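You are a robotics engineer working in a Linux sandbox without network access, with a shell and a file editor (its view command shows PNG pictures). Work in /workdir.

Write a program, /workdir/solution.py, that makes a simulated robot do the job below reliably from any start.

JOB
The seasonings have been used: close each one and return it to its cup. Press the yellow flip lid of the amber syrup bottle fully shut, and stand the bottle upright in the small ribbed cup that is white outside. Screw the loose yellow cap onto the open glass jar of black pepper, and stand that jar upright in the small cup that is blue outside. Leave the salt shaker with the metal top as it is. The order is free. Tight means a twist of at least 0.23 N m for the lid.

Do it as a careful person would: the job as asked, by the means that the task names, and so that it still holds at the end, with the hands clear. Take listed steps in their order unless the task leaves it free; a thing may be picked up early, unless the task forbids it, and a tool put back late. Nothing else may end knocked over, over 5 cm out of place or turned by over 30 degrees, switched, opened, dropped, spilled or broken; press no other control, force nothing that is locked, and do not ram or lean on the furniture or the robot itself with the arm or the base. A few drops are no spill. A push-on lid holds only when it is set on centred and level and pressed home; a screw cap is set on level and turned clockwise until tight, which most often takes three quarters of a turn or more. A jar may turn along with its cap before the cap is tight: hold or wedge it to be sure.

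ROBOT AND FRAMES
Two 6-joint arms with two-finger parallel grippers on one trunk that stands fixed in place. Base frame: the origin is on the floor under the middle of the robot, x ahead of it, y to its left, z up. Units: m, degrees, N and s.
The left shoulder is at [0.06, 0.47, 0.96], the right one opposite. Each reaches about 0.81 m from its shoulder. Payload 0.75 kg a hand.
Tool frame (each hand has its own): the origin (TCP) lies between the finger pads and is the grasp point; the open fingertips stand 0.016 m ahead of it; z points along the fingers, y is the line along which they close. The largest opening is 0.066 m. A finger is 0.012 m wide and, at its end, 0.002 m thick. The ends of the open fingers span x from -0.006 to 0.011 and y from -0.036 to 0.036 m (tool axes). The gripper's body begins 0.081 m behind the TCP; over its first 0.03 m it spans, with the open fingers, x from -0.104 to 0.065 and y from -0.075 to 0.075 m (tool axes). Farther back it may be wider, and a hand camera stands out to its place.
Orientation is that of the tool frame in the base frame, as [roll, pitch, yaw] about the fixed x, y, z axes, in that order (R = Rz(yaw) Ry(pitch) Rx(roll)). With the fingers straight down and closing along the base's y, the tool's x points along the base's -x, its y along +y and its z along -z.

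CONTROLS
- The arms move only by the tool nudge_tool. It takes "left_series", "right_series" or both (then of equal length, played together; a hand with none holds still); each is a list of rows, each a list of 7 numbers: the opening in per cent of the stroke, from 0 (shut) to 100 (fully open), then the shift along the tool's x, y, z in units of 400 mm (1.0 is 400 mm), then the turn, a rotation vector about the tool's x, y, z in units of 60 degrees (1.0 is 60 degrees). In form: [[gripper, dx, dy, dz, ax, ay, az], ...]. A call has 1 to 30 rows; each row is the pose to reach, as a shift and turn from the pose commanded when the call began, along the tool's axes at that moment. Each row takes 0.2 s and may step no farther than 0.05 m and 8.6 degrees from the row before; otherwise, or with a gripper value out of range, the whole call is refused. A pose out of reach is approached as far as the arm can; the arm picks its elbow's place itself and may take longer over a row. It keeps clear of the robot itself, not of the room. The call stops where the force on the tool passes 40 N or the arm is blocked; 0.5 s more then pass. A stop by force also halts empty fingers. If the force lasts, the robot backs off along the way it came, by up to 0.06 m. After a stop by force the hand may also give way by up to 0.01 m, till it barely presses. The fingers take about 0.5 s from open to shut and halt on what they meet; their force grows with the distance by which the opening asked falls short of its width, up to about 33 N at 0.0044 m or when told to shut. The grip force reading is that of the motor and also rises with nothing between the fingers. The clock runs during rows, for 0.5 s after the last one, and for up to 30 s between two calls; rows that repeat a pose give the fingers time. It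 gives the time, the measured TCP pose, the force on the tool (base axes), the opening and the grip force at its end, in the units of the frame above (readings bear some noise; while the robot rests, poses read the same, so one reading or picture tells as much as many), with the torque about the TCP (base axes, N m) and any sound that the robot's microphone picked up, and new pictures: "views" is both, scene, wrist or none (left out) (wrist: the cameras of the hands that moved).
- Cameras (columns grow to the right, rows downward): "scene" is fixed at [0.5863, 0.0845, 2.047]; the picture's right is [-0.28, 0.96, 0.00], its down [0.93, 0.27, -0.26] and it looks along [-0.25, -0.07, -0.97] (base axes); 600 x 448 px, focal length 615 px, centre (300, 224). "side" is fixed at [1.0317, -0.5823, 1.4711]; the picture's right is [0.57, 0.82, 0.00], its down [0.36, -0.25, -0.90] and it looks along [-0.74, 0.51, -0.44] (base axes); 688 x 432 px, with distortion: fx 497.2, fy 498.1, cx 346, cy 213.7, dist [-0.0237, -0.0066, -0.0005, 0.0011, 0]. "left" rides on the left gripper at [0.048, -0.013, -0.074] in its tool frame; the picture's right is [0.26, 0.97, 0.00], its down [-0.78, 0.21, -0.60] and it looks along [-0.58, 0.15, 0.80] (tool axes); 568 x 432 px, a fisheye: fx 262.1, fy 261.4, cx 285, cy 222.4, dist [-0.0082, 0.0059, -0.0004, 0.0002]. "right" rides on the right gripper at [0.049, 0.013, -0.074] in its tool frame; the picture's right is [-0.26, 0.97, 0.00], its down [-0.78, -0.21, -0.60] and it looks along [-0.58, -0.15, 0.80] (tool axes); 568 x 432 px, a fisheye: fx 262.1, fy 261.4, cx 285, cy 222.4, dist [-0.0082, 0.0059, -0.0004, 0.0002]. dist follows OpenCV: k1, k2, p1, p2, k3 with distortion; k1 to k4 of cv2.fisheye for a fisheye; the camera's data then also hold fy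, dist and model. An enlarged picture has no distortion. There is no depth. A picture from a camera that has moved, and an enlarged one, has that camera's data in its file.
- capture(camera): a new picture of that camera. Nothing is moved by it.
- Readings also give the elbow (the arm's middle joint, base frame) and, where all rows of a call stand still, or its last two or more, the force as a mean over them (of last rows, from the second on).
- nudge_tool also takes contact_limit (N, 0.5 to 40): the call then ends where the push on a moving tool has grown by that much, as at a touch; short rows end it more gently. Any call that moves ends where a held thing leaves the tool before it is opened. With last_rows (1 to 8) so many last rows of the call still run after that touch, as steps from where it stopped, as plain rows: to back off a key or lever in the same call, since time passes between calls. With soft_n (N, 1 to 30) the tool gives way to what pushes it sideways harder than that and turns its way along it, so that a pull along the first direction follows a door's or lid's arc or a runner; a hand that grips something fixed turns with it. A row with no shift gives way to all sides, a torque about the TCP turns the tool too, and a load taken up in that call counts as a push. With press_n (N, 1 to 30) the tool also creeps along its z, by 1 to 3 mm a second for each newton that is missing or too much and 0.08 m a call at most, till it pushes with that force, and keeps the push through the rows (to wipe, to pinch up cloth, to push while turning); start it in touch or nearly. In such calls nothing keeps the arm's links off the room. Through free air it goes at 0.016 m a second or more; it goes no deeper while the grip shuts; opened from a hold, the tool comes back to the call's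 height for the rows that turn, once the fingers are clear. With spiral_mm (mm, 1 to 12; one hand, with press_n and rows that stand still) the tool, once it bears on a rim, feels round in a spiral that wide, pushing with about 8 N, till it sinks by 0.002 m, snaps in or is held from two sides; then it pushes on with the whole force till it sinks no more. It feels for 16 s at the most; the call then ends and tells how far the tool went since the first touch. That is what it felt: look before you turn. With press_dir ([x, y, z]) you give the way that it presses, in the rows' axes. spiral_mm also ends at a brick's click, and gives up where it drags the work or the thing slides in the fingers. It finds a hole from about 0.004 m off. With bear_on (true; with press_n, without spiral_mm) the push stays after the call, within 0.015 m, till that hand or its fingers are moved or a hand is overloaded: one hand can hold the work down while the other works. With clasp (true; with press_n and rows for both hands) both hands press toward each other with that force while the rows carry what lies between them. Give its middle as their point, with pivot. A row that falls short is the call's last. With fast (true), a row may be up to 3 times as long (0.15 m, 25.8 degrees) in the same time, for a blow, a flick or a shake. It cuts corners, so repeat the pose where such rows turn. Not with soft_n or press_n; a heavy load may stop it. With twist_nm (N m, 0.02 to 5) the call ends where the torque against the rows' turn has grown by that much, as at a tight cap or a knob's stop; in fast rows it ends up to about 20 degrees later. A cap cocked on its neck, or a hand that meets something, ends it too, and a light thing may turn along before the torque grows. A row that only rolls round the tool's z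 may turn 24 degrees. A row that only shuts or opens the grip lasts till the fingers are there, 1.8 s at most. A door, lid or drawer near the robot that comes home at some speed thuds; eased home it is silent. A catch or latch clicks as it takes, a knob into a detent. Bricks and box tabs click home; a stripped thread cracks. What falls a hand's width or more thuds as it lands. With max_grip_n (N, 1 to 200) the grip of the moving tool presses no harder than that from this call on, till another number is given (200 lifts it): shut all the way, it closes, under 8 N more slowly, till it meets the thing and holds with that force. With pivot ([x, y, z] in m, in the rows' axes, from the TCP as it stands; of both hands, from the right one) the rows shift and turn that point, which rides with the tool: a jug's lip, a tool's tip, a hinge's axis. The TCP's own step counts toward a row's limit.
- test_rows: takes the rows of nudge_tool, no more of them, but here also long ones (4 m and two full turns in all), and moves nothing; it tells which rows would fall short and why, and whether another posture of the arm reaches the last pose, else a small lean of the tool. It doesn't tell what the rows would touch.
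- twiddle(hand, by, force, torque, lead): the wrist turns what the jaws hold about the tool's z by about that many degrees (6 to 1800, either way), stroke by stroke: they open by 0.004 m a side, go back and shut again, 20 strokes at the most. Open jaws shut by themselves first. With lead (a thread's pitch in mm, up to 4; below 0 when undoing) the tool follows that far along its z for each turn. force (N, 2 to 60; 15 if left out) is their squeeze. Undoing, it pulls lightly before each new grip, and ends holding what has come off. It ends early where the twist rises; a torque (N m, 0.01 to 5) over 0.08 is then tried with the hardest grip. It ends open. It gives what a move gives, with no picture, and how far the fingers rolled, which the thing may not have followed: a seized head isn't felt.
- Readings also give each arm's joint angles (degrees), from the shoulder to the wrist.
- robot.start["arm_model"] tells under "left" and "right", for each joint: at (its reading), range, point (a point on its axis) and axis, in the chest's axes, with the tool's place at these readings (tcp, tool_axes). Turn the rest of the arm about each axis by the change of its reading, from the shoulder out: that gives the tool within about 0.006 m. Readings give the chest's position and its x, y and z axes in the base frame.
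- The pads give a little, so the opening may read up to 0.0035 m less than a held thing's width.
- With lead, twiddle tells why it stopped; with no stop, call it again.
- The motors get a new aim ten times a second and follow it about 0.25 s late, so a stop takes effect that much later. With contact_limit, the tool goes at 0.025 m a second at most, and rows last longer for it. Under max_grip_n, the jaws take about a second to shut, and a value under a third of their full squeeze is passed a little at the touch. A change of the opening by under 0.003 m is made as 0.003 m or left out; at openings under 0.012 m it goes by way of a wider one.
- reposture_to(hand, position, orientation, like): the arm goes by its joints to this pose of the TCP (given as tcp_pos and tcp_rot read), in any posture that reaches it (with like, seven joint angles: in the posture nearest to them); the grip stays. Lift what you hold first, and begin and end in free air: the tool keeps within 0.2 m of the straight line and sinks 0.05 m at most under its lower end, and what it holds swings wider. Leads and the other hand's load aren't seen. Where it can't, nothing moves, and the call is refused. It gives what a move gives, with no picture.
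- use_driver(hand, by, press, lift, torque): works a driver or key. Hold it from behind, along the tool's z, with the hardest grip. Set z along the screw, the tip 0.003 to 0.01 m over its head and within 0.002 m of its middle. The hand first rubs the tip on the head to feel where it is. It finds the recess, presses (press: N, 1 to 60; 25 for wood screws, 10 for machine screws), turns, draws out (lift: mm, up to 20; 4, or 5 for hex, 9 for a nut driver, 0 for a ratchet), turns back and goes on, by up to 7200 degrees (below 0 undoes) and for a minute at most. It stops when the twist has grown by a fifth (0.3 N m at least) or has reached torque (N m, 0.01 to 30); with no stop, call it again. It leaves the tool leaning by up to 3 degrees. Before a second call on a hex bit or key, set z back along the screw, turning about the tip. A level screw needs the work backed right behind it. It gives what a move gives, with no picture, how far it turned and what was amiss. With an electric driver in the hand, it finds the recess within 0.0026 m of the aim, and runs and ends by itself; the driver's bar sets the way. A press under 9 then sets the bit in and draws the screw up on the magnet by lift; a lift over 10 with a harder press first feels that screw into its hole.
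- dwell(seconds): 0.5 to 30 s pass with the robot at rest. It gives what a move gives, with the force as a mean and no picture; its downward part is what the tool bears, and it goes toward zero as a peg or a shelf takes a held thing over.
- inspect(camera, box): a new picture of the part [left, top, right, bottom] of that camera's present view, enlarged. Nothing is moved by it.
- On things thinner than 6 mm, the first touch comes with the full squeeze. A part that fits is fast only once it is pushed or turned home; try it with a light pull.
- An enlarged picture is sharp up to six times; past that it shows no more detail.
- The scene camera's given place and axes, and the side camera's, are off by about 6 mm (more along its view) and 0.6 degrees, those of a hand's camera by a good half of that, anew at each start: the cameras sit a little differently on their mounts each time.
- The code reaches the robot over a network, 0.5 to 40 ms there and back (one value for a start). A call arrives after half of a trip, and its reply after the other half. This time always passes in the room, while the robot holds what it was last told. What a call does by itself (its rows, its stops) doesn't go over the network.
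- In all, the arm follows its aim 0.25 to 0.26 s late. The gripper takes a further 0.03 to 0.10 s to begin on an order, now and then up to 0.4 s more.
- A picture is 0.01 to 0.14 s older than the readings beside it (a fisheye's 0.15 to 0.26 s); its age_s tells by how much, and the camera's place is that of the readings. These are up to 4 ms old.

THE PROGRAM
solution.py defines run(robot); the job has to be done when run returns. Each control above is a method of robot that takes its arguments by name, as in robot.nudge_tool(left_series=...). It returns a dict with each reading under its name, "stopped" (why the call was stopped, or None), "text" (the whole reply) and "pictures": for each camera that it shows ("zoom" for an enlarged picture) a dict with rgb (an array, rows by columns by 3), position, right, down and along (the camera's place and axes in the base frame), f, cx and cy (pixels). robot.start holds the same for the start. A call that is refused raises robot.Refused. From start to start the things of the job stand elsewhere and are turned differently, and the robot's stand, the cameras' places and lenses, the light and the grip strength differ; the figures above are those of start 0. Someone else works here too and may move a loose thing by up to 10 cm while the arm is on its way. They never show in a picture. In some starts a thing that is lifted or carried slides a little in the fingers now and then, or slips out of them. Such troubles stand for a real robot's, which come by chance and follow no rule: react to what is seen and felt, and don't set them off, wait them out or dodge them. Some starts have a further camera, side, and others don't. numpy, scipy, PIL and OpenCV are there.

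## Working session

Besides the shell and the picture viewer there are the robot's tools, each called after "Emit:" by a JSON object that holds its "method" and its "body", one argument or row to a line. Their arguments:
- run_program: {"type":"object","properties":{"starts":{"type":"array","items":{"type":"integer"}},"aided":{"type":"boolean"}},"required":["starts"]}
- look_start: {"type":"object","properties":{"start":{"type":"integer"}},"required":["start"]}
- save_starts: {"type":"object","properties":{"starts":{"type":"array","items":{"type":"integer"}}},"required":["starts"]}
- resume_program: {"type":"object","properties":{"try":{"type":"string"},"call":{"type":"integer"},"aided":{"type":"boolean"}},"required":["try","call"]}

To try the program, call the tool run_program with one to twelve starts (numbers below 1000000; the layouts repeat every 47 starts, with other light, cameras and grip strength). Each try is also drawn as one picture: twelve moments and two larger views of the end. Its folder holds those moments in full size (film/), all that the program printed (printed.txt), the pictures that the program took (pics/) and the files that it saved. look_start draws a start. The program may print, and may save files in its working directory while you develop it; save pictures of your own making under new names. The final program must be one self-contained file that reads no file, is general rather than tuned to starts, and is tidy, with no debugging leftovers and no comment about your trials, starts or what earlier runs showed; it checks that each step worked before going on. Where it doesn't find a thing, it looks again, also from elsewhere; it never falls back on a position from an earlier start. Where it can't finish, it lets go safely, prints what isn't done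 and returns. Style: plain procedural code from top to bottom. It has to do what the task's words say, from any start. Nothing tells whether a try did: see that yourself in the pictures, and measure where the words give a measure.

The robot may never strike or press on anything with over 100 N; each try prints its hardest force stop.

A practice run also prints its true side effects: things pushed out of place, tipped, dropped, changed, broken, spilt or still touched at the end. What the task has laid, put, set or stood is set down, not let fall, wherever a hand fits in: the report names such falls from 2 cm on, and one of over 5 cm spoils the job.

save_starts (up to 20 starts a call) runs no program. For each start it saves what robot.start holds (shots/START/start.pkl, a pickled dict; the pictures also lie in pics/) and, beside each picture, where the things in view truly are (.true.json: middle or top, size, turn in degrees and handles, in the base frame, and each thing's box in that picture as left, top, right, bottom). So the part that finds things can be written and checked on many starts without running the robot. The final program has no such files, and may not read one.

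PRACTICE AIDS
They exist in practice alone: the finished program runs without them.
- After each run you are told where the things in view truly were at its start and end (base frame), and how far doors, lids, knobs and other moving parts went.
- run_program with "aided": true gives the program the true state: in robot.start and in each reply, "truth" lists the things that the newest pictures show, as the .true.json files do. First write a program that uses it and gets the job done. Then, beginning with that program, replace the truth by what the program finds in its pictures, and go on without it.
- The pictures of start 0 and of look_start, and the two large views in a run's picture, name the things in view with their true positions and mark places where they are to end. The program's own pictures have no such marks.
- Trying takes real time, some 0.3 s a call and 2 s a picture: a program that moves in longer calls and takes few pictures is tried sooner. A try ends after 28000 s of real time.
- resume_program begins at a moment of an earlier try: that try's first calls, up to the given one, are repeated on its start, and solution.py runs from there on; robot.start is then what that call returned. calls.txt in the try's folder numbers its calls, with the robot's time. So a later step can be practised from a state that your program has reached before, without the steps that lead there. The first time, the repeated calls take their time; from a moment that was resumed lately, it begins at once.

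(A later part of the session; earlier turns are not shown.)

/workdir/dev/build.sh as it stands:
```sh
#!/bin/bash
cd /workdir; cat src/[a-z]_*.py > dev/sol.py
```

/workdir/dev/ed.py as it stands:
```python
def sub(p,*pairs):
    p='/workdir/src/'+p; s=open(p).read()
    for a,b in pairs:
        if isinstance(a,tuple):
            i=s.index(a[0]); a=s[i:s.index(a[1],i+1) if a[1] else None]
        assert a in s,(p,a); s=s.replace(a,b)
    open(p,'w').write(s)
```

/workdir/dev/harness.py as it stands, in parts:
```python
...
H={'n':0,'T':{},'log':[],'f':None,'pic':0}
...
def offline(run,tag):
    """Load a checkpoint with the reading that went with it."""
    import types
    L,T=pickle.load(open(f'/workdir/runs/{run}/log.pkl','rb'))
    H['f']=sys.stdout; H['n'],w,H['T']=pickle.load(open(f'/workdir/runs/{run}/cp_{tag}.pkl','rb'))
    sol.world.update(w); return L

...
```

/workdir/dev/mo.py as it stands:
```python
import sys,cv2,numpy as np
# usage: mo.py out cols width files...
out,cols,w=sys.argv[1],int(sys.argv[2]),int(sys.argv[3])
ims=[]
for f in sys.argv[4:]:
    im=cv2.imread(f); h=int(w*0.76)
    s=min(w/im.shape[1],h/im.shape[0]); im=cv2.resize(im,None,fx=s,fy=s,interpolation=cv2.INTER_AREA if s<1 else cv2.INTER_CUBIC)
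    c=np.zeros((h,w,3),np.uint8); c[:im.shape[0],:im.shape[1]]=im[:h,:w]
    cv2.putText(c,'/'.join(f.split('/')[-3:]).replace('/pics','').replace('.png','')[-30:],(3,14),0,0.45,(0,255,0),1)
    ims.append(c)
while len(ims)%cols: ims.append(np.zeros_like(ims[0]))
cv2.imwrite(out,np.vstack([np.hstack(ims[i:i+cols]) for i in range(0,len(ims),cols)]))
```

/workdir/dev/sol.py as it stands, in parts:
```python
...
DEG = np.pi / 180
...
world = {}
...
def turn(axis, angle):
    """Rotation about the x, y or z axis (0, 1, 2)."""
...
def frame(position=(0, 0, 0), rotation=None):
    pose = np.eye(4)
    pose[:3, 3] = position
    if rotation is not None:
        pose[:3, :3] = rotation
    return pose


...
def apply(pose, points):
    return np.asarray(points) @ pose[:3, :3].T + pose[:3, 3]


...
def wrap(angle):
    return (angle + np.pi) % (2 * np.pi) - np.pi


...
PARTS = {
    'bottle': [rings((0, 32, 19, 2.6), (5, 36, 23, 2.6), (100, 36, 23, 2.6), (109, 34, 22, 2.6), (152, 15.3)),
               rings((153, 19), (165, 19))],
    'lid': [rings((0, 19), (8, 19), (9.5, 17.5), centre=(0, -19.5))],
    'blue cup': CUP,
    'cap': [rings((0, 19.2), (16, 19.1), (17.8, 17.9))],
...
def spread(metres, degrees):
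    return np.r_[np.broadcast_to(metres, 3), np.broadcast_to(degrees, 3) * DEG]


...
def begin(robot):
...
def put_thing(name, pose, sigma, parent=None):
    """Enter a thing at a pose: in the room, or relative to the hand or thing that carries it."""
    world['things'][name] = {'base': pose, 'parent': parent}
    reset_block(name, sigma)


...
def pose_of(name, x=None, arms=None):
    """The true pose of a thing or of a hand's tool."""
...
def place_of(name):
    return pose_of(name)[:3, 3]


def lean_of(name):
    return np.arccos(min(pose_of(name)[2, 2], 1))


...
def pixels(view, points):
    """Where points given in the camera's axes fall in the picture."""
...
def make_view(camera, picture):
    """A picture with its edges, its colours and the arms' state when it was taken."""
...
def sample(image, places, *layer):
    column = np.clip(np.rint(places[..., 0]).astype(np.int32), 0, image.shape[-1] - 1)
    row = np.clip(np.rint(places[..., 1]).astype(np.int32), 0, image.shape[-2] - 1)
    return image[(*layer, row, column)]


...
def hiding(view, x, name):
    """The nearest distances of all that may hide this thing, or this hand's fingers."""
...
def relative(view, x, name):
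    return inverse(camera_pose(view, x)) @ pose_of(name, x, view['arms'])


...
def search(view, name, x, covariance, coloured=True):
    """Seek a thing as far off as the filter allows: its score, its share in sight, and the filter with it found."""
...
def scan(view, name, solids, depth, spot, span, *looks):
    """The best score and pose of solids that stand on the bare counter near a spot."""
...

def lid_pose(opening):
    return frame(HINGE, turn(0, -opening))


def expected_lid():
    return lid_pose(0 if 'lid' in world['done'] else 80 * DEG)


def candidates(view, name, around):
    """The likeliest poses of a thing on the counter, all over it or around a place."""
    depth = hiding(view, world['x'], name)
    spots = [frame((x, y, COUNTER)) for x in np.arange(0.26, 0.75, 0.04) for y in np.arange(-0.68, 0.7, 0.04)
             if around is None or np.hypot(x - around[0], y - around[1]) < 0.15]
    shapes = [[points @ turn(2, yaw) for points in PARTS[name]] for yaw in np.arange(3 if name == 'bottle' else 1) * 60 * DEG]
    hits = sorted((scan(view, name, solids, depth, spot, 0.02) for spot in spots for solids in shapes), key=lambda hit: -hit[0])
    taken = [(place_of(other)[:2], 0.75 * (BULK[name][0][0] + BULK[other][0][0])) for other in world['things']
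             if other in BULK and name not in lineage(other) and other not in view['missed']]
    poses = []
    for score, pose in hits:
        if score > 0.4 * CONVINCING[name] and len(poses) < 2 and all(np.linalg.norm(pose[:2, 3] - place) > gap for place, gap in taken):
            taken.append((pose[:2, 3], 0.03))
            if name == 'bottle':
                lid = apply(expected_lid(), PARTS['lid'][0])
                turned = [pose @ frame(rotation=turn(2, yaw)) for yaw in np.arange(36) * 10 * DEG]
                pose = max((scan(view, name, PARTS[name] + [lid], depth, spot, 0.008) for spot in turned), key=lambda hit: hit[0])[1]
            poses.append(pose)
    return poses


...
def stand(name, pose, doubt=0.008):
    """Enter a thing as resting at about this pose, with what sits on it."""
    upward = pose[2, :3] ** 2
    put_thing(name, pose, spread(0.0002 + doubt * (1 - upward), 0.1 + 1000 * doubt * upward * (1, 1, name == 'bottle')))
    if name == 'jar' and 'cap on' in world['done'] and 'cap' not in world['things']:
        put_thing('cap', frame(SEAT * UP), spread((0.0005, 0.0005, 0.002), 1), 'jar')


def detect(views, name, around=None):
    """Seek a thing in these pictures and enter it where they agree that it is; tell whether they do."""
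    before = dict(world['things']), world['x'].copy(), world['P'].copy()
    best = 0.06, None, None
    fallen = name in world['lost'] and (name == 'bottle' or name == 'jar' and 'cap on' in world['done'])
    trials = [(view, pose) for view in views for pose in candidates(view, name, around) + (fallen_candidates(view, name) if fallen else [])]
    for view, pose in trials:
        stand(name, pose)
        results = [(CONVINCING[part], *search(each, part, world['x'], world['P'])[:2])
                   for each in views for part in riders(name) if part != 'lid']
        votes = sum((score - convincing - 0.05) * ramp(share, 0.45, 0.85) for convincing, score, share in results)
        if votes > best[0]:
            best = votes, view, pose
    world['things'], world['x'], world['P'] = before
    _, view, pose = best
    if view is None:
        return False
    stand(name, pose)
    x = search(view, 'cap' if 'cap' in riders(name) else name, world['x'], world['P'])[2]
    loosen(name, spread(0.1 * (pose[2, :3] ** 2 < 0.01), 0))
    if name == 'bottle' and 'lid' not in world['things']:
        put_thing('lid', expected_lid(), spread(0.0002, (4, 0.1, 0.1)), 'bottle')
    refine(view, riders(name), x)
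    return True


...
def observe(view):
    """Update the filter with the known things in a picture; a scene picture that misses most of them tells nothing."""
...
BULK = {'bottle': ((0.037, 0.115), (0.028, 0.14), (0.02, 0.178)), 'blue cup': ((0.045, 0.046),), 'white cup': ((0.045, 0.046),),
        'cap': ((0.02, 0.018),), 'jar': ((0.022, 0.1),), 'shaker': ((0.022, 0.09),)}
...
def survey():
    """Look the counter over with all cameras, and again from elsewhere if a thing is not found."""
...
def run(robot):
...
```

View /tmp/a.png

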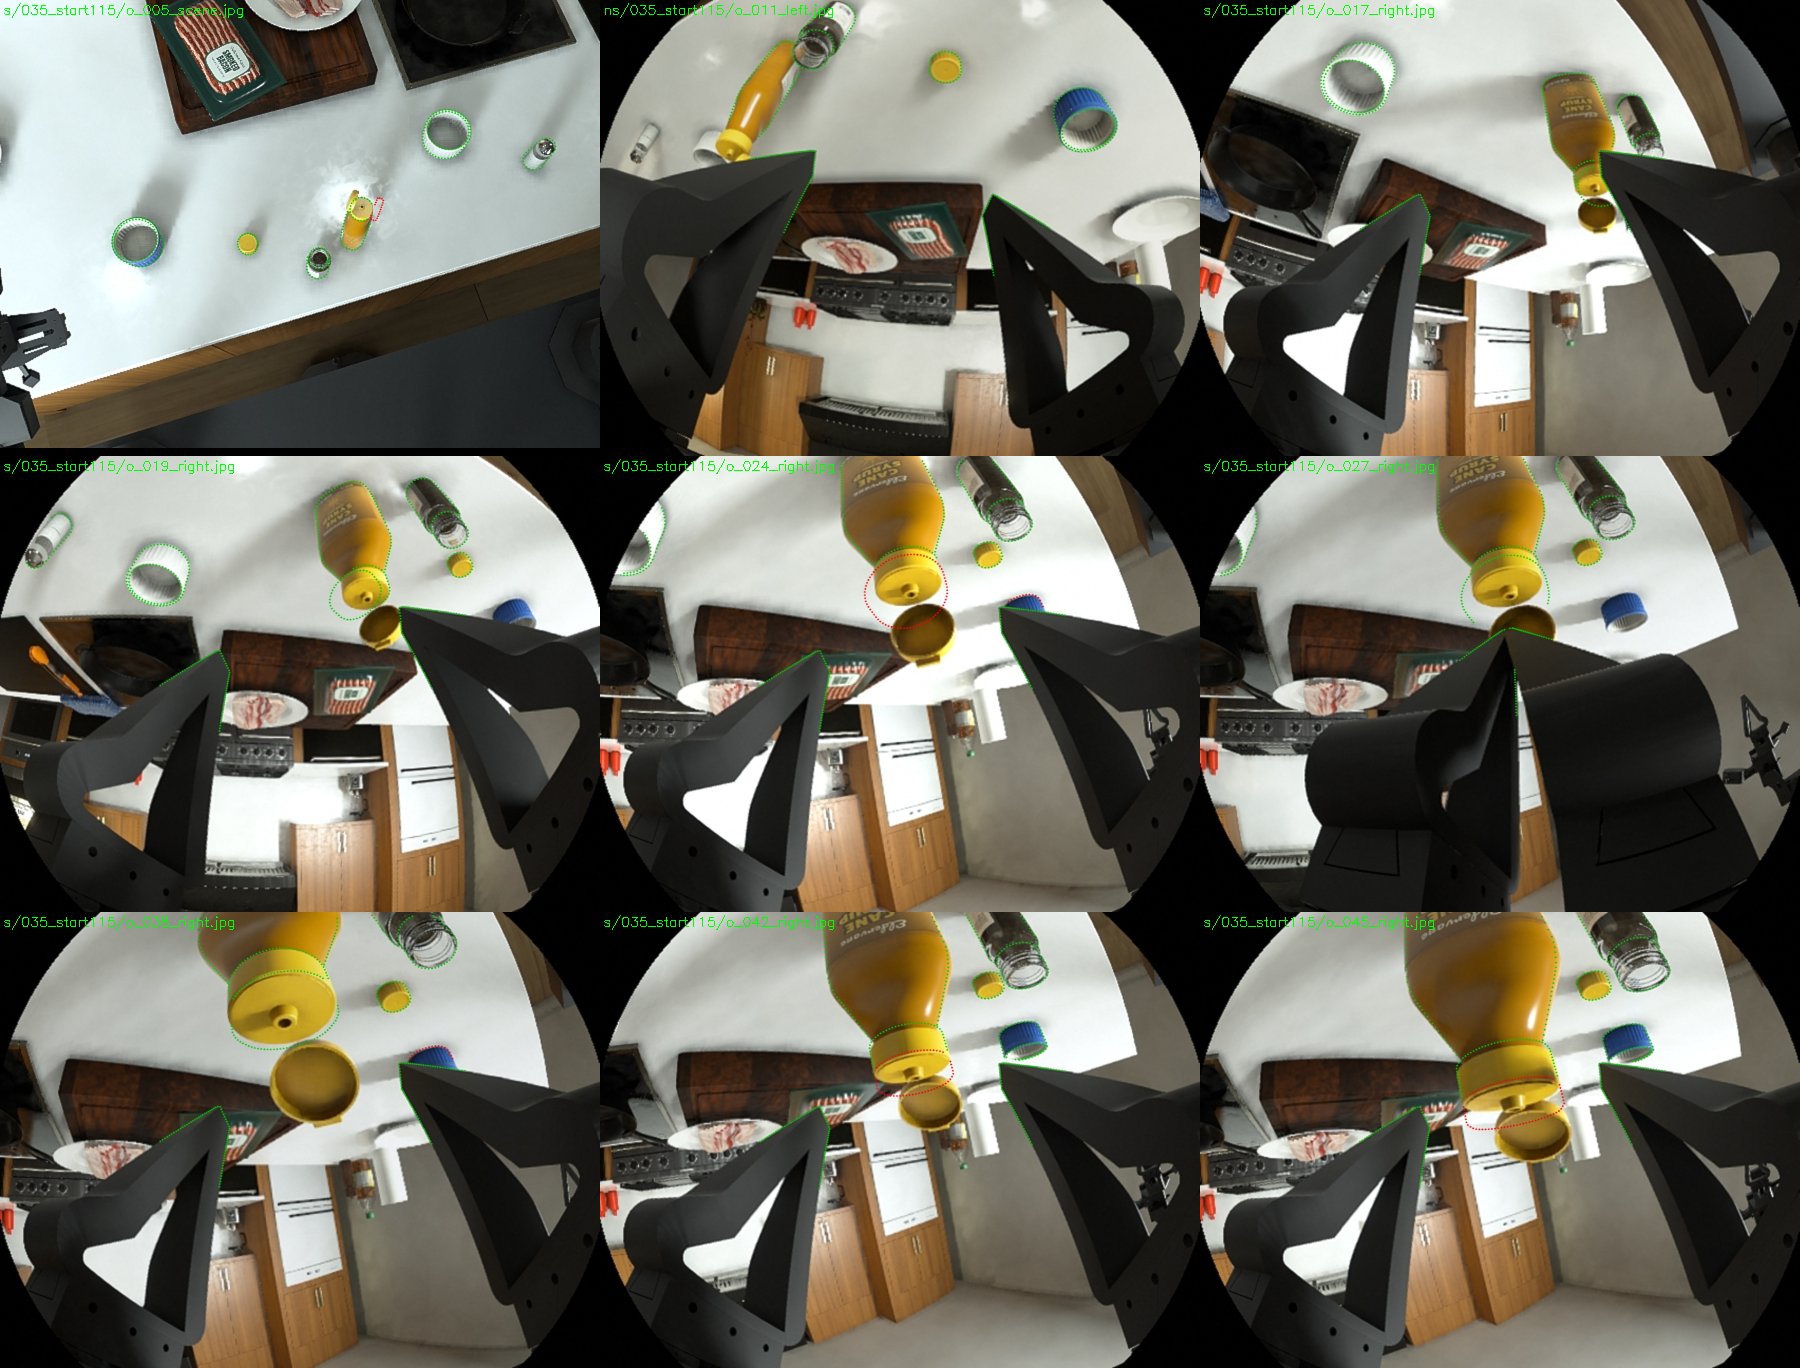

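```bash
cd /workdir; cat dev/q10.py; echo ----; cat dev/q9.py; echo ----; cat dev/off.py; python -c "
import pickle
d=pickle.load(open('dev/layouts.pkl','rb')); print(type(d),len(d)); k=list(d)[0] if isinstance(d,dict) else 0; print(k,d[k])"; ls runs/035_start115 | grep -v '^o_' ; ls runs/*/log.pkl | wc -l
```

```text
import sys,glob,pickle,re; sys.path.insert(0,'/workdir/dev')
import sol
from sol import *
LAY=pickle.load(open('/workdir/dev/layouts.pkl','rb'))
for d in sys.argv[1:]:
    s=int(d.split('start')[1]); T=LAY[s%47][1]
    c=glob.glob(d+'/cp_lid_*')
    if not c: continue
    n,w,_=pickle.load(open(sorted(c,key=lambda f:int(f.split('_')[-1][:-4]))[0],'rb')); world.update(w)
    E={k:(place_of(k)-T[k][:3,3])[:2] for k in T if k in world['things']}; m=np.median(list(E.values()),0)
    L=open(d+'/log.txt').read().split('\n'); first=min(i for i,l in enumerate(L) if 'STEP' in l)
    print(s,'missing',[k for k in BULK if k not in world['things']],{k:(1000*(e-m)).round().tolist() for k,e in E.items() if np.linalg.norm(e-m)>0.006},[' '.join(l.split()[:4]) for l in L[first:] if 'DETECT' in l])
----
import sys,re
for d in sys.argv[1:]:
    L=open(d+'/log.txt').read().split('\n'); out=[]; g=None; pw=66
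    for i,l in enumerate(L):
        m=re.search(r'nudge . (\d+) .*\((\S+) (\S+) (\S+)\) F .* w([0-9.]+)',l)
        if m and float(m[5])<45 and pw>60: g=float(m[4])
        if m: pw=float(m[5])
        if '>> lower' in l:
            s=[]
            for k in L[i+1:i+12]:
                m=re.search(r'nudge . .*\((\S+) (\S+) (\S+)\) F \(\S+ \S+ (\S+)\)',k)
                if not m: break
                s.append('%.1f/%s'%(float(m[3])-g,m[4]))
            out.append(l.split()[4][0]+':'+' '.join(s))
    print(d[-3:],' | '.join(out))
----
import sys,pickle,json,glob,time,types
sys.path.insert(0,'/workdir/dev')
import numpy as np,cv2
import sol
from sol import *
np.set_printoptions(precision=2,suppress=True,linewidth=200)
NAMES={'cane syrup bottle':'bottle','spice jar':'jar','lid':'cap','drippings dish':'white cup','ramekin':'blue cup','salt shaker':'shaker'}
def true_poses(lst,T=None):
    T={} if T is None else T
    lst=lst['things'] if isinstance(lst,dict) else lst
    for t in lst:
        if t['name'] in NAMES and 'top' not in t and 'centre' in t:
            T[NAMES[t['name']]]=frame((*t['centre'][:2],COUNTER),turn(2,t.get('yaw',0)*DEG))
    return T
def shot_truth(s):
    T={}
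    for k in (s,s+47,s-47):
        for f in glob.glob(f'/workdir/shots/{k}/pics/*.true.json'): true_poses(json.load(open(f)),T)
    if 'cap' not in T and 'shaker' in T: T['cap']=shifted(T['shaker'],(0,0.59,0))
    return T
def start(r):
    begin(types.SimpleNamespace(start=r))
def draw(view,names=None,x=None):
    x=world['x'] if x is None else x
    im=cv2.resize(view['rgb'][:,:,::-1],None,fx=2,fy=2,interpolation=cv2.INTER_CUBIC)
    for n in list(world['things'])+[view['camera']]*(view['camera'] in SIDE):
        pts=marks_of(view,x,n)[0]; d=hiding(view,x,n); uv=pixels(view,pts); ok=(sample(d,uv)>np.linalg.norm(pts,axis=1))&(pts[:,2]>0)
        for a in uv[ok]: cv2.circle(im,tuple(np.int32((a*2+0.5)*16)),18,(0,200,0) if names is None or n in names else (0,0,255),-1,cv2.LINE_AA,4)
    return im
<class 'dict'> 47
0 (np.float64(0.35200000000000015), {'bottle': array([[ 0.42261826, -0.90630779,  0.        ,  0.477     ],
       [ 0.90630779,  0.42261826,  0.        , -0.052     ],
       [ 0.        ,  0.        ,  1.        ,  0.915     ],
       [ 0.        ,  0.        ,  0.        ,  1.        ]]), 'jar': array([[-0.9998477 ,  0.01745241,  0.        ,  0.496     ],
       [-0.01745241, -0.9998477 ,  0.        ,  0.088     ],
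       [ 0.        ,  0.        ,  1.        ,  0.915     ],
       [ 0.        ,  0.        ,  0.        ,  1.        ]]), 'blue cup': array([[ 6.123234e-17,  1.000000e+00,  0.000000e+00,  4.600000e-01],
       [-1.000000e+00,  6.123234e-17,  0.000000e+00,  3.440000e-01],
       [ 0.000000e+00,  0.000000e+00,  1.000000e+00,  9.150000e-01],
       [ 0.000000e+00,  0.000000e+00,  0.000000e+00,  1.000000e+00]]), 'shaker': array([[ 6.123234e-17,  1.000000e+00,  0.000000e+00,  5.000000e-01],
       [-1.000000e+00,  6.123234e-17,  0.000000e+00, -3.560000e-01],
       [ 0.000000e+00,  0.000000e+00,  1.000000e+00,  9.150000e-01],
       [ 0.000000e+00,  0.000000e+00,  0.000000e+00,  1.000000e+00]]), 'cap': array([[ 6.123234e-17,  1.000000e+00,  0.000000e+00,  5.000000e-01],
       [-1.000000e+00,  6.123234e-17,  0.000000e+00,  2.340000e-01],
       [ 0.000000e+00,  0.000000e+00,  1.000000e+00,  9.150000e-01],
       [ 0.000000e+00,  0.000000e+00,  0.000000e+00,  1.000000e+00]]), 'white cup': array([[ 0.99756405,  0.06975647,  0.        ,  0.543     ],
       [-0.06975647,  0.99756405,  0.        , -0.241     ],
       [ 0.        ,  0.        ,  1.        ,  0.915     ],
       [ 0.        ,  0.        ,  0.        ,  1.        ]])})
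calls.txt
cp_bottle_38.pkl
cp_cap_135.pkl
cp_capon_68.pkl
cp_jar_172.pkl
cp_lid_21.pkl
film
film.png
log.pkl
log.txt
pics
printed.txt
sol.py
solution.py
75
```

```bash
cd /workdir/dev; cat > /tmp/e.py <<'EOF'
from ed import sub
sub('b_vision.py',
(("def lid_pose(", "def candidates("), ""),
('''                lid = apply(expected_lid(), PARTS['lid'][0])
                turned = [pose @ frame(rotation=turn(2, yaw)) for yaw in np.arange(36) * 10 * DEG]
                pose = max((scan(view, name, PARTS[name] + [lid], depth, spot, 0.008) for spot in turned), key=lambda hit: hit[0])[1]
''', '''                turned = [pose @ frame(rotation=turn(2, yaw)) for yaw in np.arange(18) * 10 * DEG]
                pose = max((scan(view, name, PARTS[name], depth, spot, 0.008) for spot in turned), key=lambda hit: hit[0])[1]
'''),
('''    if name == 'bottle' and 'lid' not in world['things']:
        put_thing('lid', expected_lid(), spread(0.0002, (4, 0.1, 0.1)), 'bottle')
''', ''),
)
EOF
PYTHONPATH=. python /tmp/e.py; cd ..; bash dev/build.sh
cat > dev/sv.py <<'EOF'
"""Offline survey on logged pictures: sv.py run...; keeps the state in /tmp/sv."""
import sys,os,time,pickle,types; sys.path.insert(0,'/workdir/dev')
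os.environ['OPENBLAS_NUM_THREADS']='1'
import cv2; cv2.setNumThreads(1)
import harness,sol,numpy as np
from sol import *
LAY=pickle.load(open('/workdir/dev/layouts.pkl','rb'))
os.makedirs('/tmp/sv',exist_ok=True)
def shots_of(d):
    L,_=pickle.load(open(d+'/log.pkl','rb')); out=[]; r=L[0][2]
    for n,(k,a,x) in enumerate(L):
        if 'left_tcp_pos' in x: r=x
        if k=='capture': out.append((n,a['camera'],x['pictures'][a['camera']],{k:v for k,v in r.items() if k!='pictures'}))
    return L[0][2],out
def viewer(S):
    def shoot(camera):
        n,c,p,r=S.pop(0); assert c==camera,(n,c,camera); world['reading']=r; harness.H['n']=n
        return sol.make_view(c,p)
    return shoot
if __name__=='__main__':
  for d in sys.argv[1:]:
    d=d.rstrip('/'); tag=os.path.basename(d); s=int(d.split('start')[1]); T=LAY[s%47][1]
    start,S=shots_of(d)
    if [c for _,c,_,_ in S[:7]]!=['scene']+['left']*3+['right']*3: print(tag,'no survey'); continue
    os.makedirs('/tmp/sv/'+tag,exist_ok=True); harness.H['dir']='/tmp/sv/'+tag; harness.H['f']=open('/tmp/sv/%s/log.txt'%tag,'w')
    begin(types.SimpleNamespace(start=start)); sol.travel=lambda *a,**k:None; sol.shoot=viewer(S); t=time.time(); more=''
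    try: sol.survey()
    except AssertionError: more='FURTHER'
    E={k:(place_of(k)-T[k][:3,3])[:2] for k in T if k in world['things']}; m=np.median(list(E.values()),0)
    yaw=lambda P:np.arctan2(P[1,0],P[0,0])
    lid=' lid %.0f facing %.0f'%(lean_of('lid')/DEG,wrap(yaw(pose_of('lid'))-yaw(T['bottle']))/DEG) if 'lid' in world['things'] else ''
    print(tag,more,'missing',[k for k in BULK if k not in world['things']],{k:(1000*(e-m)).round().tolist() for k,e in E.items() if np.linalg.norm(e-m)>0.005},
          'yaw %.0f'%(wrap(2*(yaw(pose_of('bottle'))-yaw(T['bottle'])))/2/DEG) if 'bottle' in world['things'] else '',lid,'%.0fs'%(time.time()-t),flush=True)
    pickle.dump({k:v for k,v in world.items() if k!='robot'},open('/tmp/sv/%s/world.pkl'%tag,'wb'))
EOF
(python dev/sv.py runs/035_start11* runs/033_start1* > /tmp/o1.txt 2>&1 &  python dev/sv.py runs/035_start12* runs/033_start9* > /tmp/o2.txt 2>&1; wait); cat /tmp/o1.txt /tmp/o2.txt
```

```text
035_start111  missing [] {} yaw -3  26s
035_start112  missing [] {} yaw -0  24s
035_start115  missing [] {} yaw -1  24s
035_start116  missing [] {} yaw -0  24s
035_start118  missing ['white cup'] {} yaw 0  38s
035_start119  missing [] {} yaw -4  23s
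033_start100  missing [] {} yaw -1  23s
033_start101  missing [] {} yaw -3  26s
033_start102  missing [] {} yaw 2  22s
033_start103  missing [] {} yaw -0  22s
033_start104  missing [] {'shaker': [6.0, -2.0]} yaw 0  26s
033_start105  missing [] {} yaw 1  22s
033_start110  missing [] {} yaw -2  21s
035_start120  missing [] {} yaw 1  26s
035_start121  missing [] {} yaw -1  24s
035_start122  missing [] {} yaw -2  23s
035_start123  missing [] {} yaw -1  23s
035_start126  missing [] {} yaw -2  23s
035_start127  missing [] {} yaw 0  24s
033_start95  missing [] {'shaker': [3.0, -5.0]} yaw 0  23s
033_start96  missing [] {} yaw -2  22s
033_start97  missing [] {'shaker': [-6.0, -1.0]} yaw 1  41s
033_start98 FURTHER missing ['white cup'] {} yaw 1  20s
033_start99  missing [] {} yaw 1  21s
```

```bash
cd /workdir; grep -A14 'DETECT white' /tmp/sv/035_start118/log.txt | cut -c1-200 | head -40; grep -A14 'DETECT white' /tmp/sv/033_start98/log.txt | cut -c1-200 | head -20; python -c "
import pickle
L=pickle.load(open('dev/layouts.pkl','rb'))
for s in (118,98): print(L[s%47][1]['white cup'][:2,3])"; python dev/mo.py /tmp/a.png 4 480 /tmp/sv/035_start118/o_0{05,15,17,19}* /tmp/sv/033_start98/o_0{05,15,17,19}*
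```

```text
[19] DETECT white cup False  5.0s 
      ?white cup@.700,.660,0 .19/.7 .21/1.0 
      ?white cup@.560,.240,0 .20/.7 .19/1.0 .18/1.0 .39/.4 
      ?white cup@.480,.318,0 .25/.7 .27/.7 .28/.9 
      ?white cup@.653,.220,0 .34/.4 .25/.9 .23/.9 .33/.5 
      ?white cup@.478,.305,0 .24/.7 .26/.8 .28/1.0 .20/.4 
      ?white cup@.653,-.012,0 .23/1.0 .25/1.0 .23/1.0 .34/.6 
      ?white cup@.631,-.372,0 .27/.3 .29/1.0 .22/1.0 .28/1.0 
      ?white cup@.623,-.469,0 .25/.4 .25/.7 .29/.5 .19/1.0 
      ?white cup@.614,-.150,0 .12/.6 .47/1.0 .28/1.0 
      ?white cup@.560,-.170,0 .25/.4 .27/1.0 .25/1.0 
      ?white cup@.620,-.322,0 .25/1.0 .28/1.0 .28/1.0 
      ?white cup@.648,-.022,0 .23/1.0 .25/1.0 .22/1.0 .34/.6
[19] DETECT jar True  4.7s 
      ?jar@.436,.060,0 .21/.7 .45/1.0 .40/1.0 .00/.4 .13/.6 .06/.9 
--
[39] DETECT white cup False  13.7s 
      ?white cup@.693,.670,0 .19/.7 .22/1.0 .17/1.0 .15/1.0 
      ?white cup@.660,.260,0 .32/.5 .25/.9 .20/.9 .06/.6 .19/.9 .20/.9 .19/.9 .13/.9 
      ?white cup@.480,.320,0 .25/.8 .27/.7 .28/.9 .35/.6 .24/.5 .30/.3 .33/.7 .24/1.0 
      ?white cup@.657,.220,0 .35/.4 .25/.9 .23/.9 .28/.5 .20/.8 .22/.9 .22/.9 .14/.3 .14/.9 
      ?white cup@.480,.305,0 .25/.8 .25/.7 .28/1.0 .20/.4 .28/.6 .19/.5 .29/.3 .33/.8 .29/1.0 
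      ?white cup@.720,.588,0 .17/.3 .23/1.0 .13/1.0 .16/1.0 .19/.5 
      ?white cup@.623,-.471,0 .25/.7 .29/.5 .19/1.0 .22/.6 .18/1.0 .22/.7 
      ?white cup@.626,-.240,0 .18/.3 .23/.7 .19/1.0 .24/.8 .25/.7 .21/.5 .16/1.0 .17/1.0 .22/.7 
      ?white cup@.614,-.151,0 .11/.6 .43/1.0 .29/1.0 .18/.5 .43/.6 .42/1.0 .48/1.0 .38/1.0 
      ?white cup@.560,-.168,0 .26/.5 .28/1.0 .25/1.0 .10/.3 .57/.6 .31/1.0 .19/1.0 .27/1.0 
      ?white cup@.613,-.153,0 .12/.6 .45/1.0 .26/1.0 .17/.5 .42/.6 .42/1.0 .47/1.0 .41/1.0 
      ?white cup@.652,-.022,0 .22/1.0 .25/.9 .23/1.0 .32/.6 .17/.9 .24/1.0 .24/.3 .17/.3 .18/1.0 .35/.5 
      ?white cup@.684,.700,0 .18/1.0 .17/.8 .18/1.0 .12/1.0 
      ?white cup@.629,.682,0 .15/1.0 .22/.5 .16/1.0 .14/1.0 
[19] DETECT white cup False  5.1s 
      ?white cup@.487,-.088,0 .28/.7 .29/.6 .22/1.0 .35/.5 .25/.6 .24/.7 
      ?white cup@.442,-.047,0 .23/.8 .24/.7 .18/1.0 .17/.3 .17/.4 .21/1.0 
      ?white cup@.444,-.054,0 .22/.8 .25/.7 .22/1.0 .13/.3 .17/.3 .17/.9 
      ?white cup@.482,-.080,0 .28/.7 .29/.6 .22/1.0 .33/.5 .25/.5 .23/.7 
      ?white cup@.708,.592,0 .26/1.0 
      ?white cup@.650,-.057,0 .17/1.0 .27/.7 .16/1.0 .17/1.0 
      ?white cup@.504,-.184,0 .44/.5 .48/1.0 .60/1.0 .17/.7 
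      ?white cup@.470,-.211,0 .40/.3 .32/1.0 .61/1.0 .13/.7 
      ?white cup@.504,-.183,0 .43/.5 .46/1.0 .61/1.0 .19/.7 
      ?white cup@.465,-.197,0 .27/.3 .41/.4 .51/1.0 .62/1.0 .14/.7 
      ?white cup@.657,.109,0 .22/1.0 .22/1.0 .19/1.0 .31/.6 
      ?white cup@.613,-.640,0 .10/.5 .23/.5
[19] DETECT jar True  4.7s 
      ?jar@.473,-.060,0 .57/.8 .36/.5 .55/1.0 .54/.4 .13/.5 .63/1.0 Traceback (most recent call last):
  File "<string>", line 4, in <module>
    for s in (118,98): print(L[s%47][1]['white cup'][:2,3])
                             ~~~~~~~~~~^^^^^^^^^^^^^
KeyError: 'white cup'
```

View /tmp/a.png

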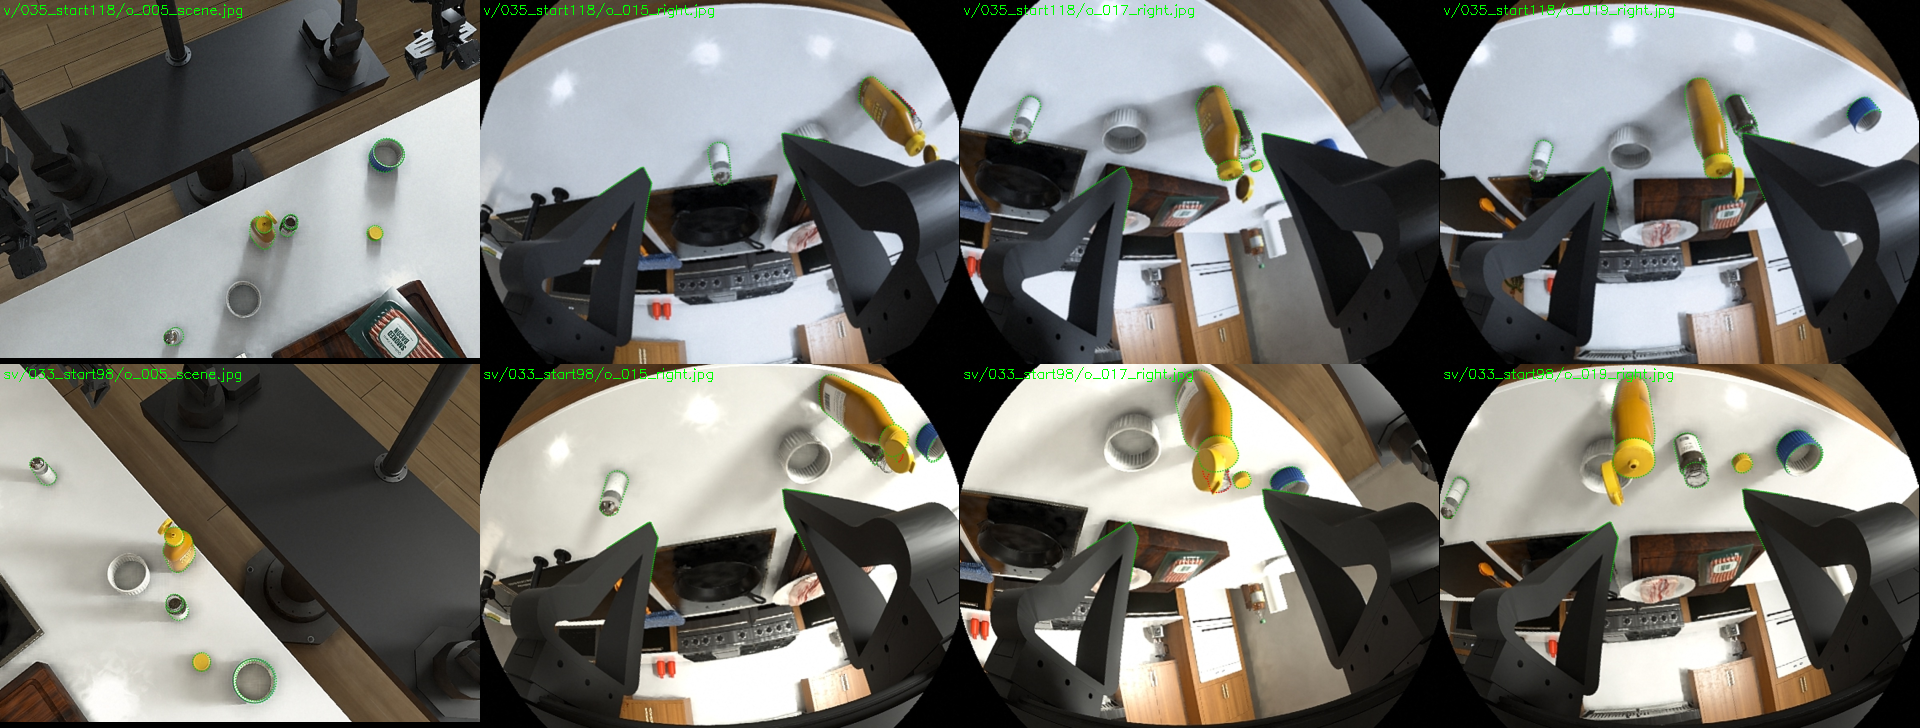

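```bash
cd /workdir; cat > dev/t19.py <<'EOF'
import sys,glob,pickle; sys.path.insert(0,'/workdir/dev')
from sv import *
harness.H['f']=open('/dev/null','w')
for tag in sys.argv[1:]:
    w=pickle.load(open(f'/tmp/sv/{tag}/world.pkl','rb')); world.update(w); start,S=shots_of('/workdir/runs/'+tag); sh=viewer(S)
    V=[sh(c) for c in ['scene']+['left']*3+['right']*3]
    if 'white cup' not in world['things']:
        stand('white cup',frame({'035_start118':(0.56,-0.165,COUNTER),'033_start98':(0.47,-0.195,COUNTER)}[tag]),0.02)
        for v in (V[0],V[5],V[6],V[0]): observe(v)
    out=[]
    for v in V:
        observe(v); x,P=world['x'],world['P']
        s,share=search(v,'white cup',x,P,coloured=False)[:2]
        if share<0.3: continue
        c=search(v,'white cup',x,P)[0]
        pr=apply(relative(v,x,'white cup'),LOOKS['white cup'][0][1]); free=sample(hiding(v,x,'white cup'),pixels(v,pr))>np.linalg.norm(pr,axis=1)
        out.append('%s%d %.2f/%.2f/%.1f w%.2f'%(v['camera'][0],v['n'],s,c,share,sample(v['white'],pixels(v,pr))[free].mean()))
    print(tag,place_of('white cup')[:2].round(3).tolist(),' | '.join(out).replace('0.','.'))
EOF
python dev/t19.py $(ls /tmp/sv) 2>&1 | cut -c1-220
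```

```text
033_start100 [0.542, -0.188] s5 .78/.78/1.0 w1.00 | l9 .66/.66/.5 w1.00 | l11 .84/.84/.4 w1.00 | r15 .65/.61/.8 w.89 | r17 .67/.67/1.0 w.91 | r19 .69/.69/1.0 w.93
033_start101 [0.485, -0.214] s5 .75/.75/1.0 w1.00 | l11 .63/.63/.7 w.99 | r15 .64/.64/.8 w.99 | r17 .68/.68/1.0 w.95 | r19 .71/.71/1.0 w1.00
033_start102 [0.486, -0.224] s5 .78/.78/1.0 w1.00 | r15 .63/.63/1.0 w.92 | r17 .74/.74/1.0 w.93 | r19 .73/.73/1.0 w.96
033_start103 [0.387, -0.015] s5 .85/.85/1.0 w.97 | l7 .73/.73/.6 w1.00 | l9 .73/.73/1.0 w.99 | l11 .75/.75/1.0 w.99 | r15 .61/.43/1.0 w.81 | r17 .65/.56/1.0 w.86 | r19 .70/.58/1.0 w.85
033_start104 [0.344, -0.092] s5 .76/.76/1.0 w1.00 | l9 .73/.73/.9 w.96 | l11 .73/.73/.9 w.98 | r15 .63/.42/.7 w.73 | r17 .70/.53/1.0 w.83 | r19 .71/.66/.7 w.89
033_start105 [0.561, -0.308] s5 .75/.75/1.0 w1.00 | r15 .67/.67/1.0 w.91 | r17 .74/.74/1.0 w.96 | r19 .77/.77/1.0 w.96
033_start110 [0.451, -0.385] s5 .69/.69/1.0 w.98 | r15 .71/.71/1.0 w.98 | r17 .70/.70/.4 w.99 | r19 .75/.75/1.0 w1.00
033_start95 [0.481, -0.359] s5 .83/.83/1.0 w1.00 | r15 .68/.68/1.0 w.96 | r17 .76/.76/.7 w.96 | r19 .70/.70/1.0 w1.00
033_start96 [0.403, -0.264] s5 .69/.69/1.0 w1.00 | l11 .63/.63/1.0 w.98 | r15 .70/.70/1.0 w.95 | r17 .74/.74/.5 w.93 | r19 .76/.76/1.0 w.99
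033_start97 [0.459, -0.228] s5 .66/.66/1.0 w.97 | l7 .45/.45/.7 w1.00 | l9 .65/.65/.5 w.96 | l11 .64/.64/1.0 w.99 | r15 .66/.66/1.0 w.93 | r17 .68/.68/1.0 w.98 | r19 .73/.73/1.0 w.99
033_start98 [0.501, -0.185] s5 .63/.63/1.0 w1.00 | l11 .63/.45/.5 w.82 | r15 .56/.47/1.0 w.86 | r17 .62/.62/1.0 w.93 | r19 .42/.15/.7 w.68
033_start99 [0.513, -0.222] s5 .73/.73/1.0 w.97 | l11 .66/.66/.3 w1.00 | r15 .64/.64/.9 w.91 | r17 .72/.72/1.0 w.93 | r19 .71/.71/1.0 w.92
035_start111 [0.469, -0.354] s5 .76/.76/1.0 w1.00 | l11 .64/.64/.9 w.94 | r15 .72/.72/1.0 w.94 | r17 .76/.76/.7 w.93 | r19 .74/.74/1.0 w.99
035_start112 [0.397, -0.286] s5 .70/.70/1.0 w.99 | l11 .71/.71/.6 w.96 | r15 .71/.71/1.0 w1.00 | r17 .70/.70/.6 w.98 | r19 .74/.74/1.0 w1.00
035_start115 [0.544, -0.297] s5 .78/.78/1.0 w1.00 | r15 .68/.68/1.0 w.96 | r17 .76/.76/1.0 w.97 | r19 .74/.74/1.0 w.96
035_start116 [0.576, -0.256] s5 .79/.79/1.0 w1.00 | l9 .52/.52/.9 w.97 | r15 .62/.62/1.0 w.91 | r17 .67/.67/1.0 w.95 | r19 .70/.70/1.0 w.93
035_start118 [0.608, -0.154] s5 .72/.72/1.0 w1.00 | l9 .40/.00/.6 w.54 | r17 .64/.45/1.0 w.79 | r19 .64/.27/1.0 w.69
035_start119 [0.42, -0.395] s5 .79/.79/1.0 w1.00 | l11 .65/.65/.9 w.95 | r15 .72/.72/1.0 w.95 | r19 .76/.76/.9 w.99
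035_start120 [0.38, -0.175] s5 .71/.71/1.0 w.96 | l9 .56/.56/.3 w1.00 | l11 .75/.75/1.0 w.98 | r15 .70/.53/.9 w.83 | r17 .74/.68/.7 w.89 | r19 .74/.74/.9 w.94
035_start121 [0.346, -0.392] s5 .72/.72/1.0 w1.00 | r15 .69/.69/.6 w1.00 | r19 .67/.67/.4 w1.00
035_start122 [0.384, -0.33] s5 .71/.71/1.0 w1.00 | l11 .65/.65/1.0 w.94 | r15 .73/.73/.8 w.93 | r19 .72/.72/.8 w1.00
035_start123 [0.529, -0.219] s5 .67/.67/.9 w.94 | l11 .79/.79/.4 w1.00 | r15 .67/.67/.8 w.93 | r17 .67/.67/1.0 w.91 | r19 .71/.71/1.0 w.92
035_start126 [0.385, -0.265] s5 .73/.73/1.0 w.98 | l11 .69/.69/1.0 w1.00 | r15 .70/.70/1.0 w.95 | r17 .68/.68/.6 w.92 | r19 .72/.72/1.0 w1.00
035_start127 [0.342, -0.19] s5 .75/.75/1.0 w1.00 | l9 .58/.58/.3 w.96 | l11 .58/.31/.9 w.76 | r15 .69/.69/.9 w.94 | r17 .77/.71/.6 w.89 | r19 .71/.71/.5 w.97
```

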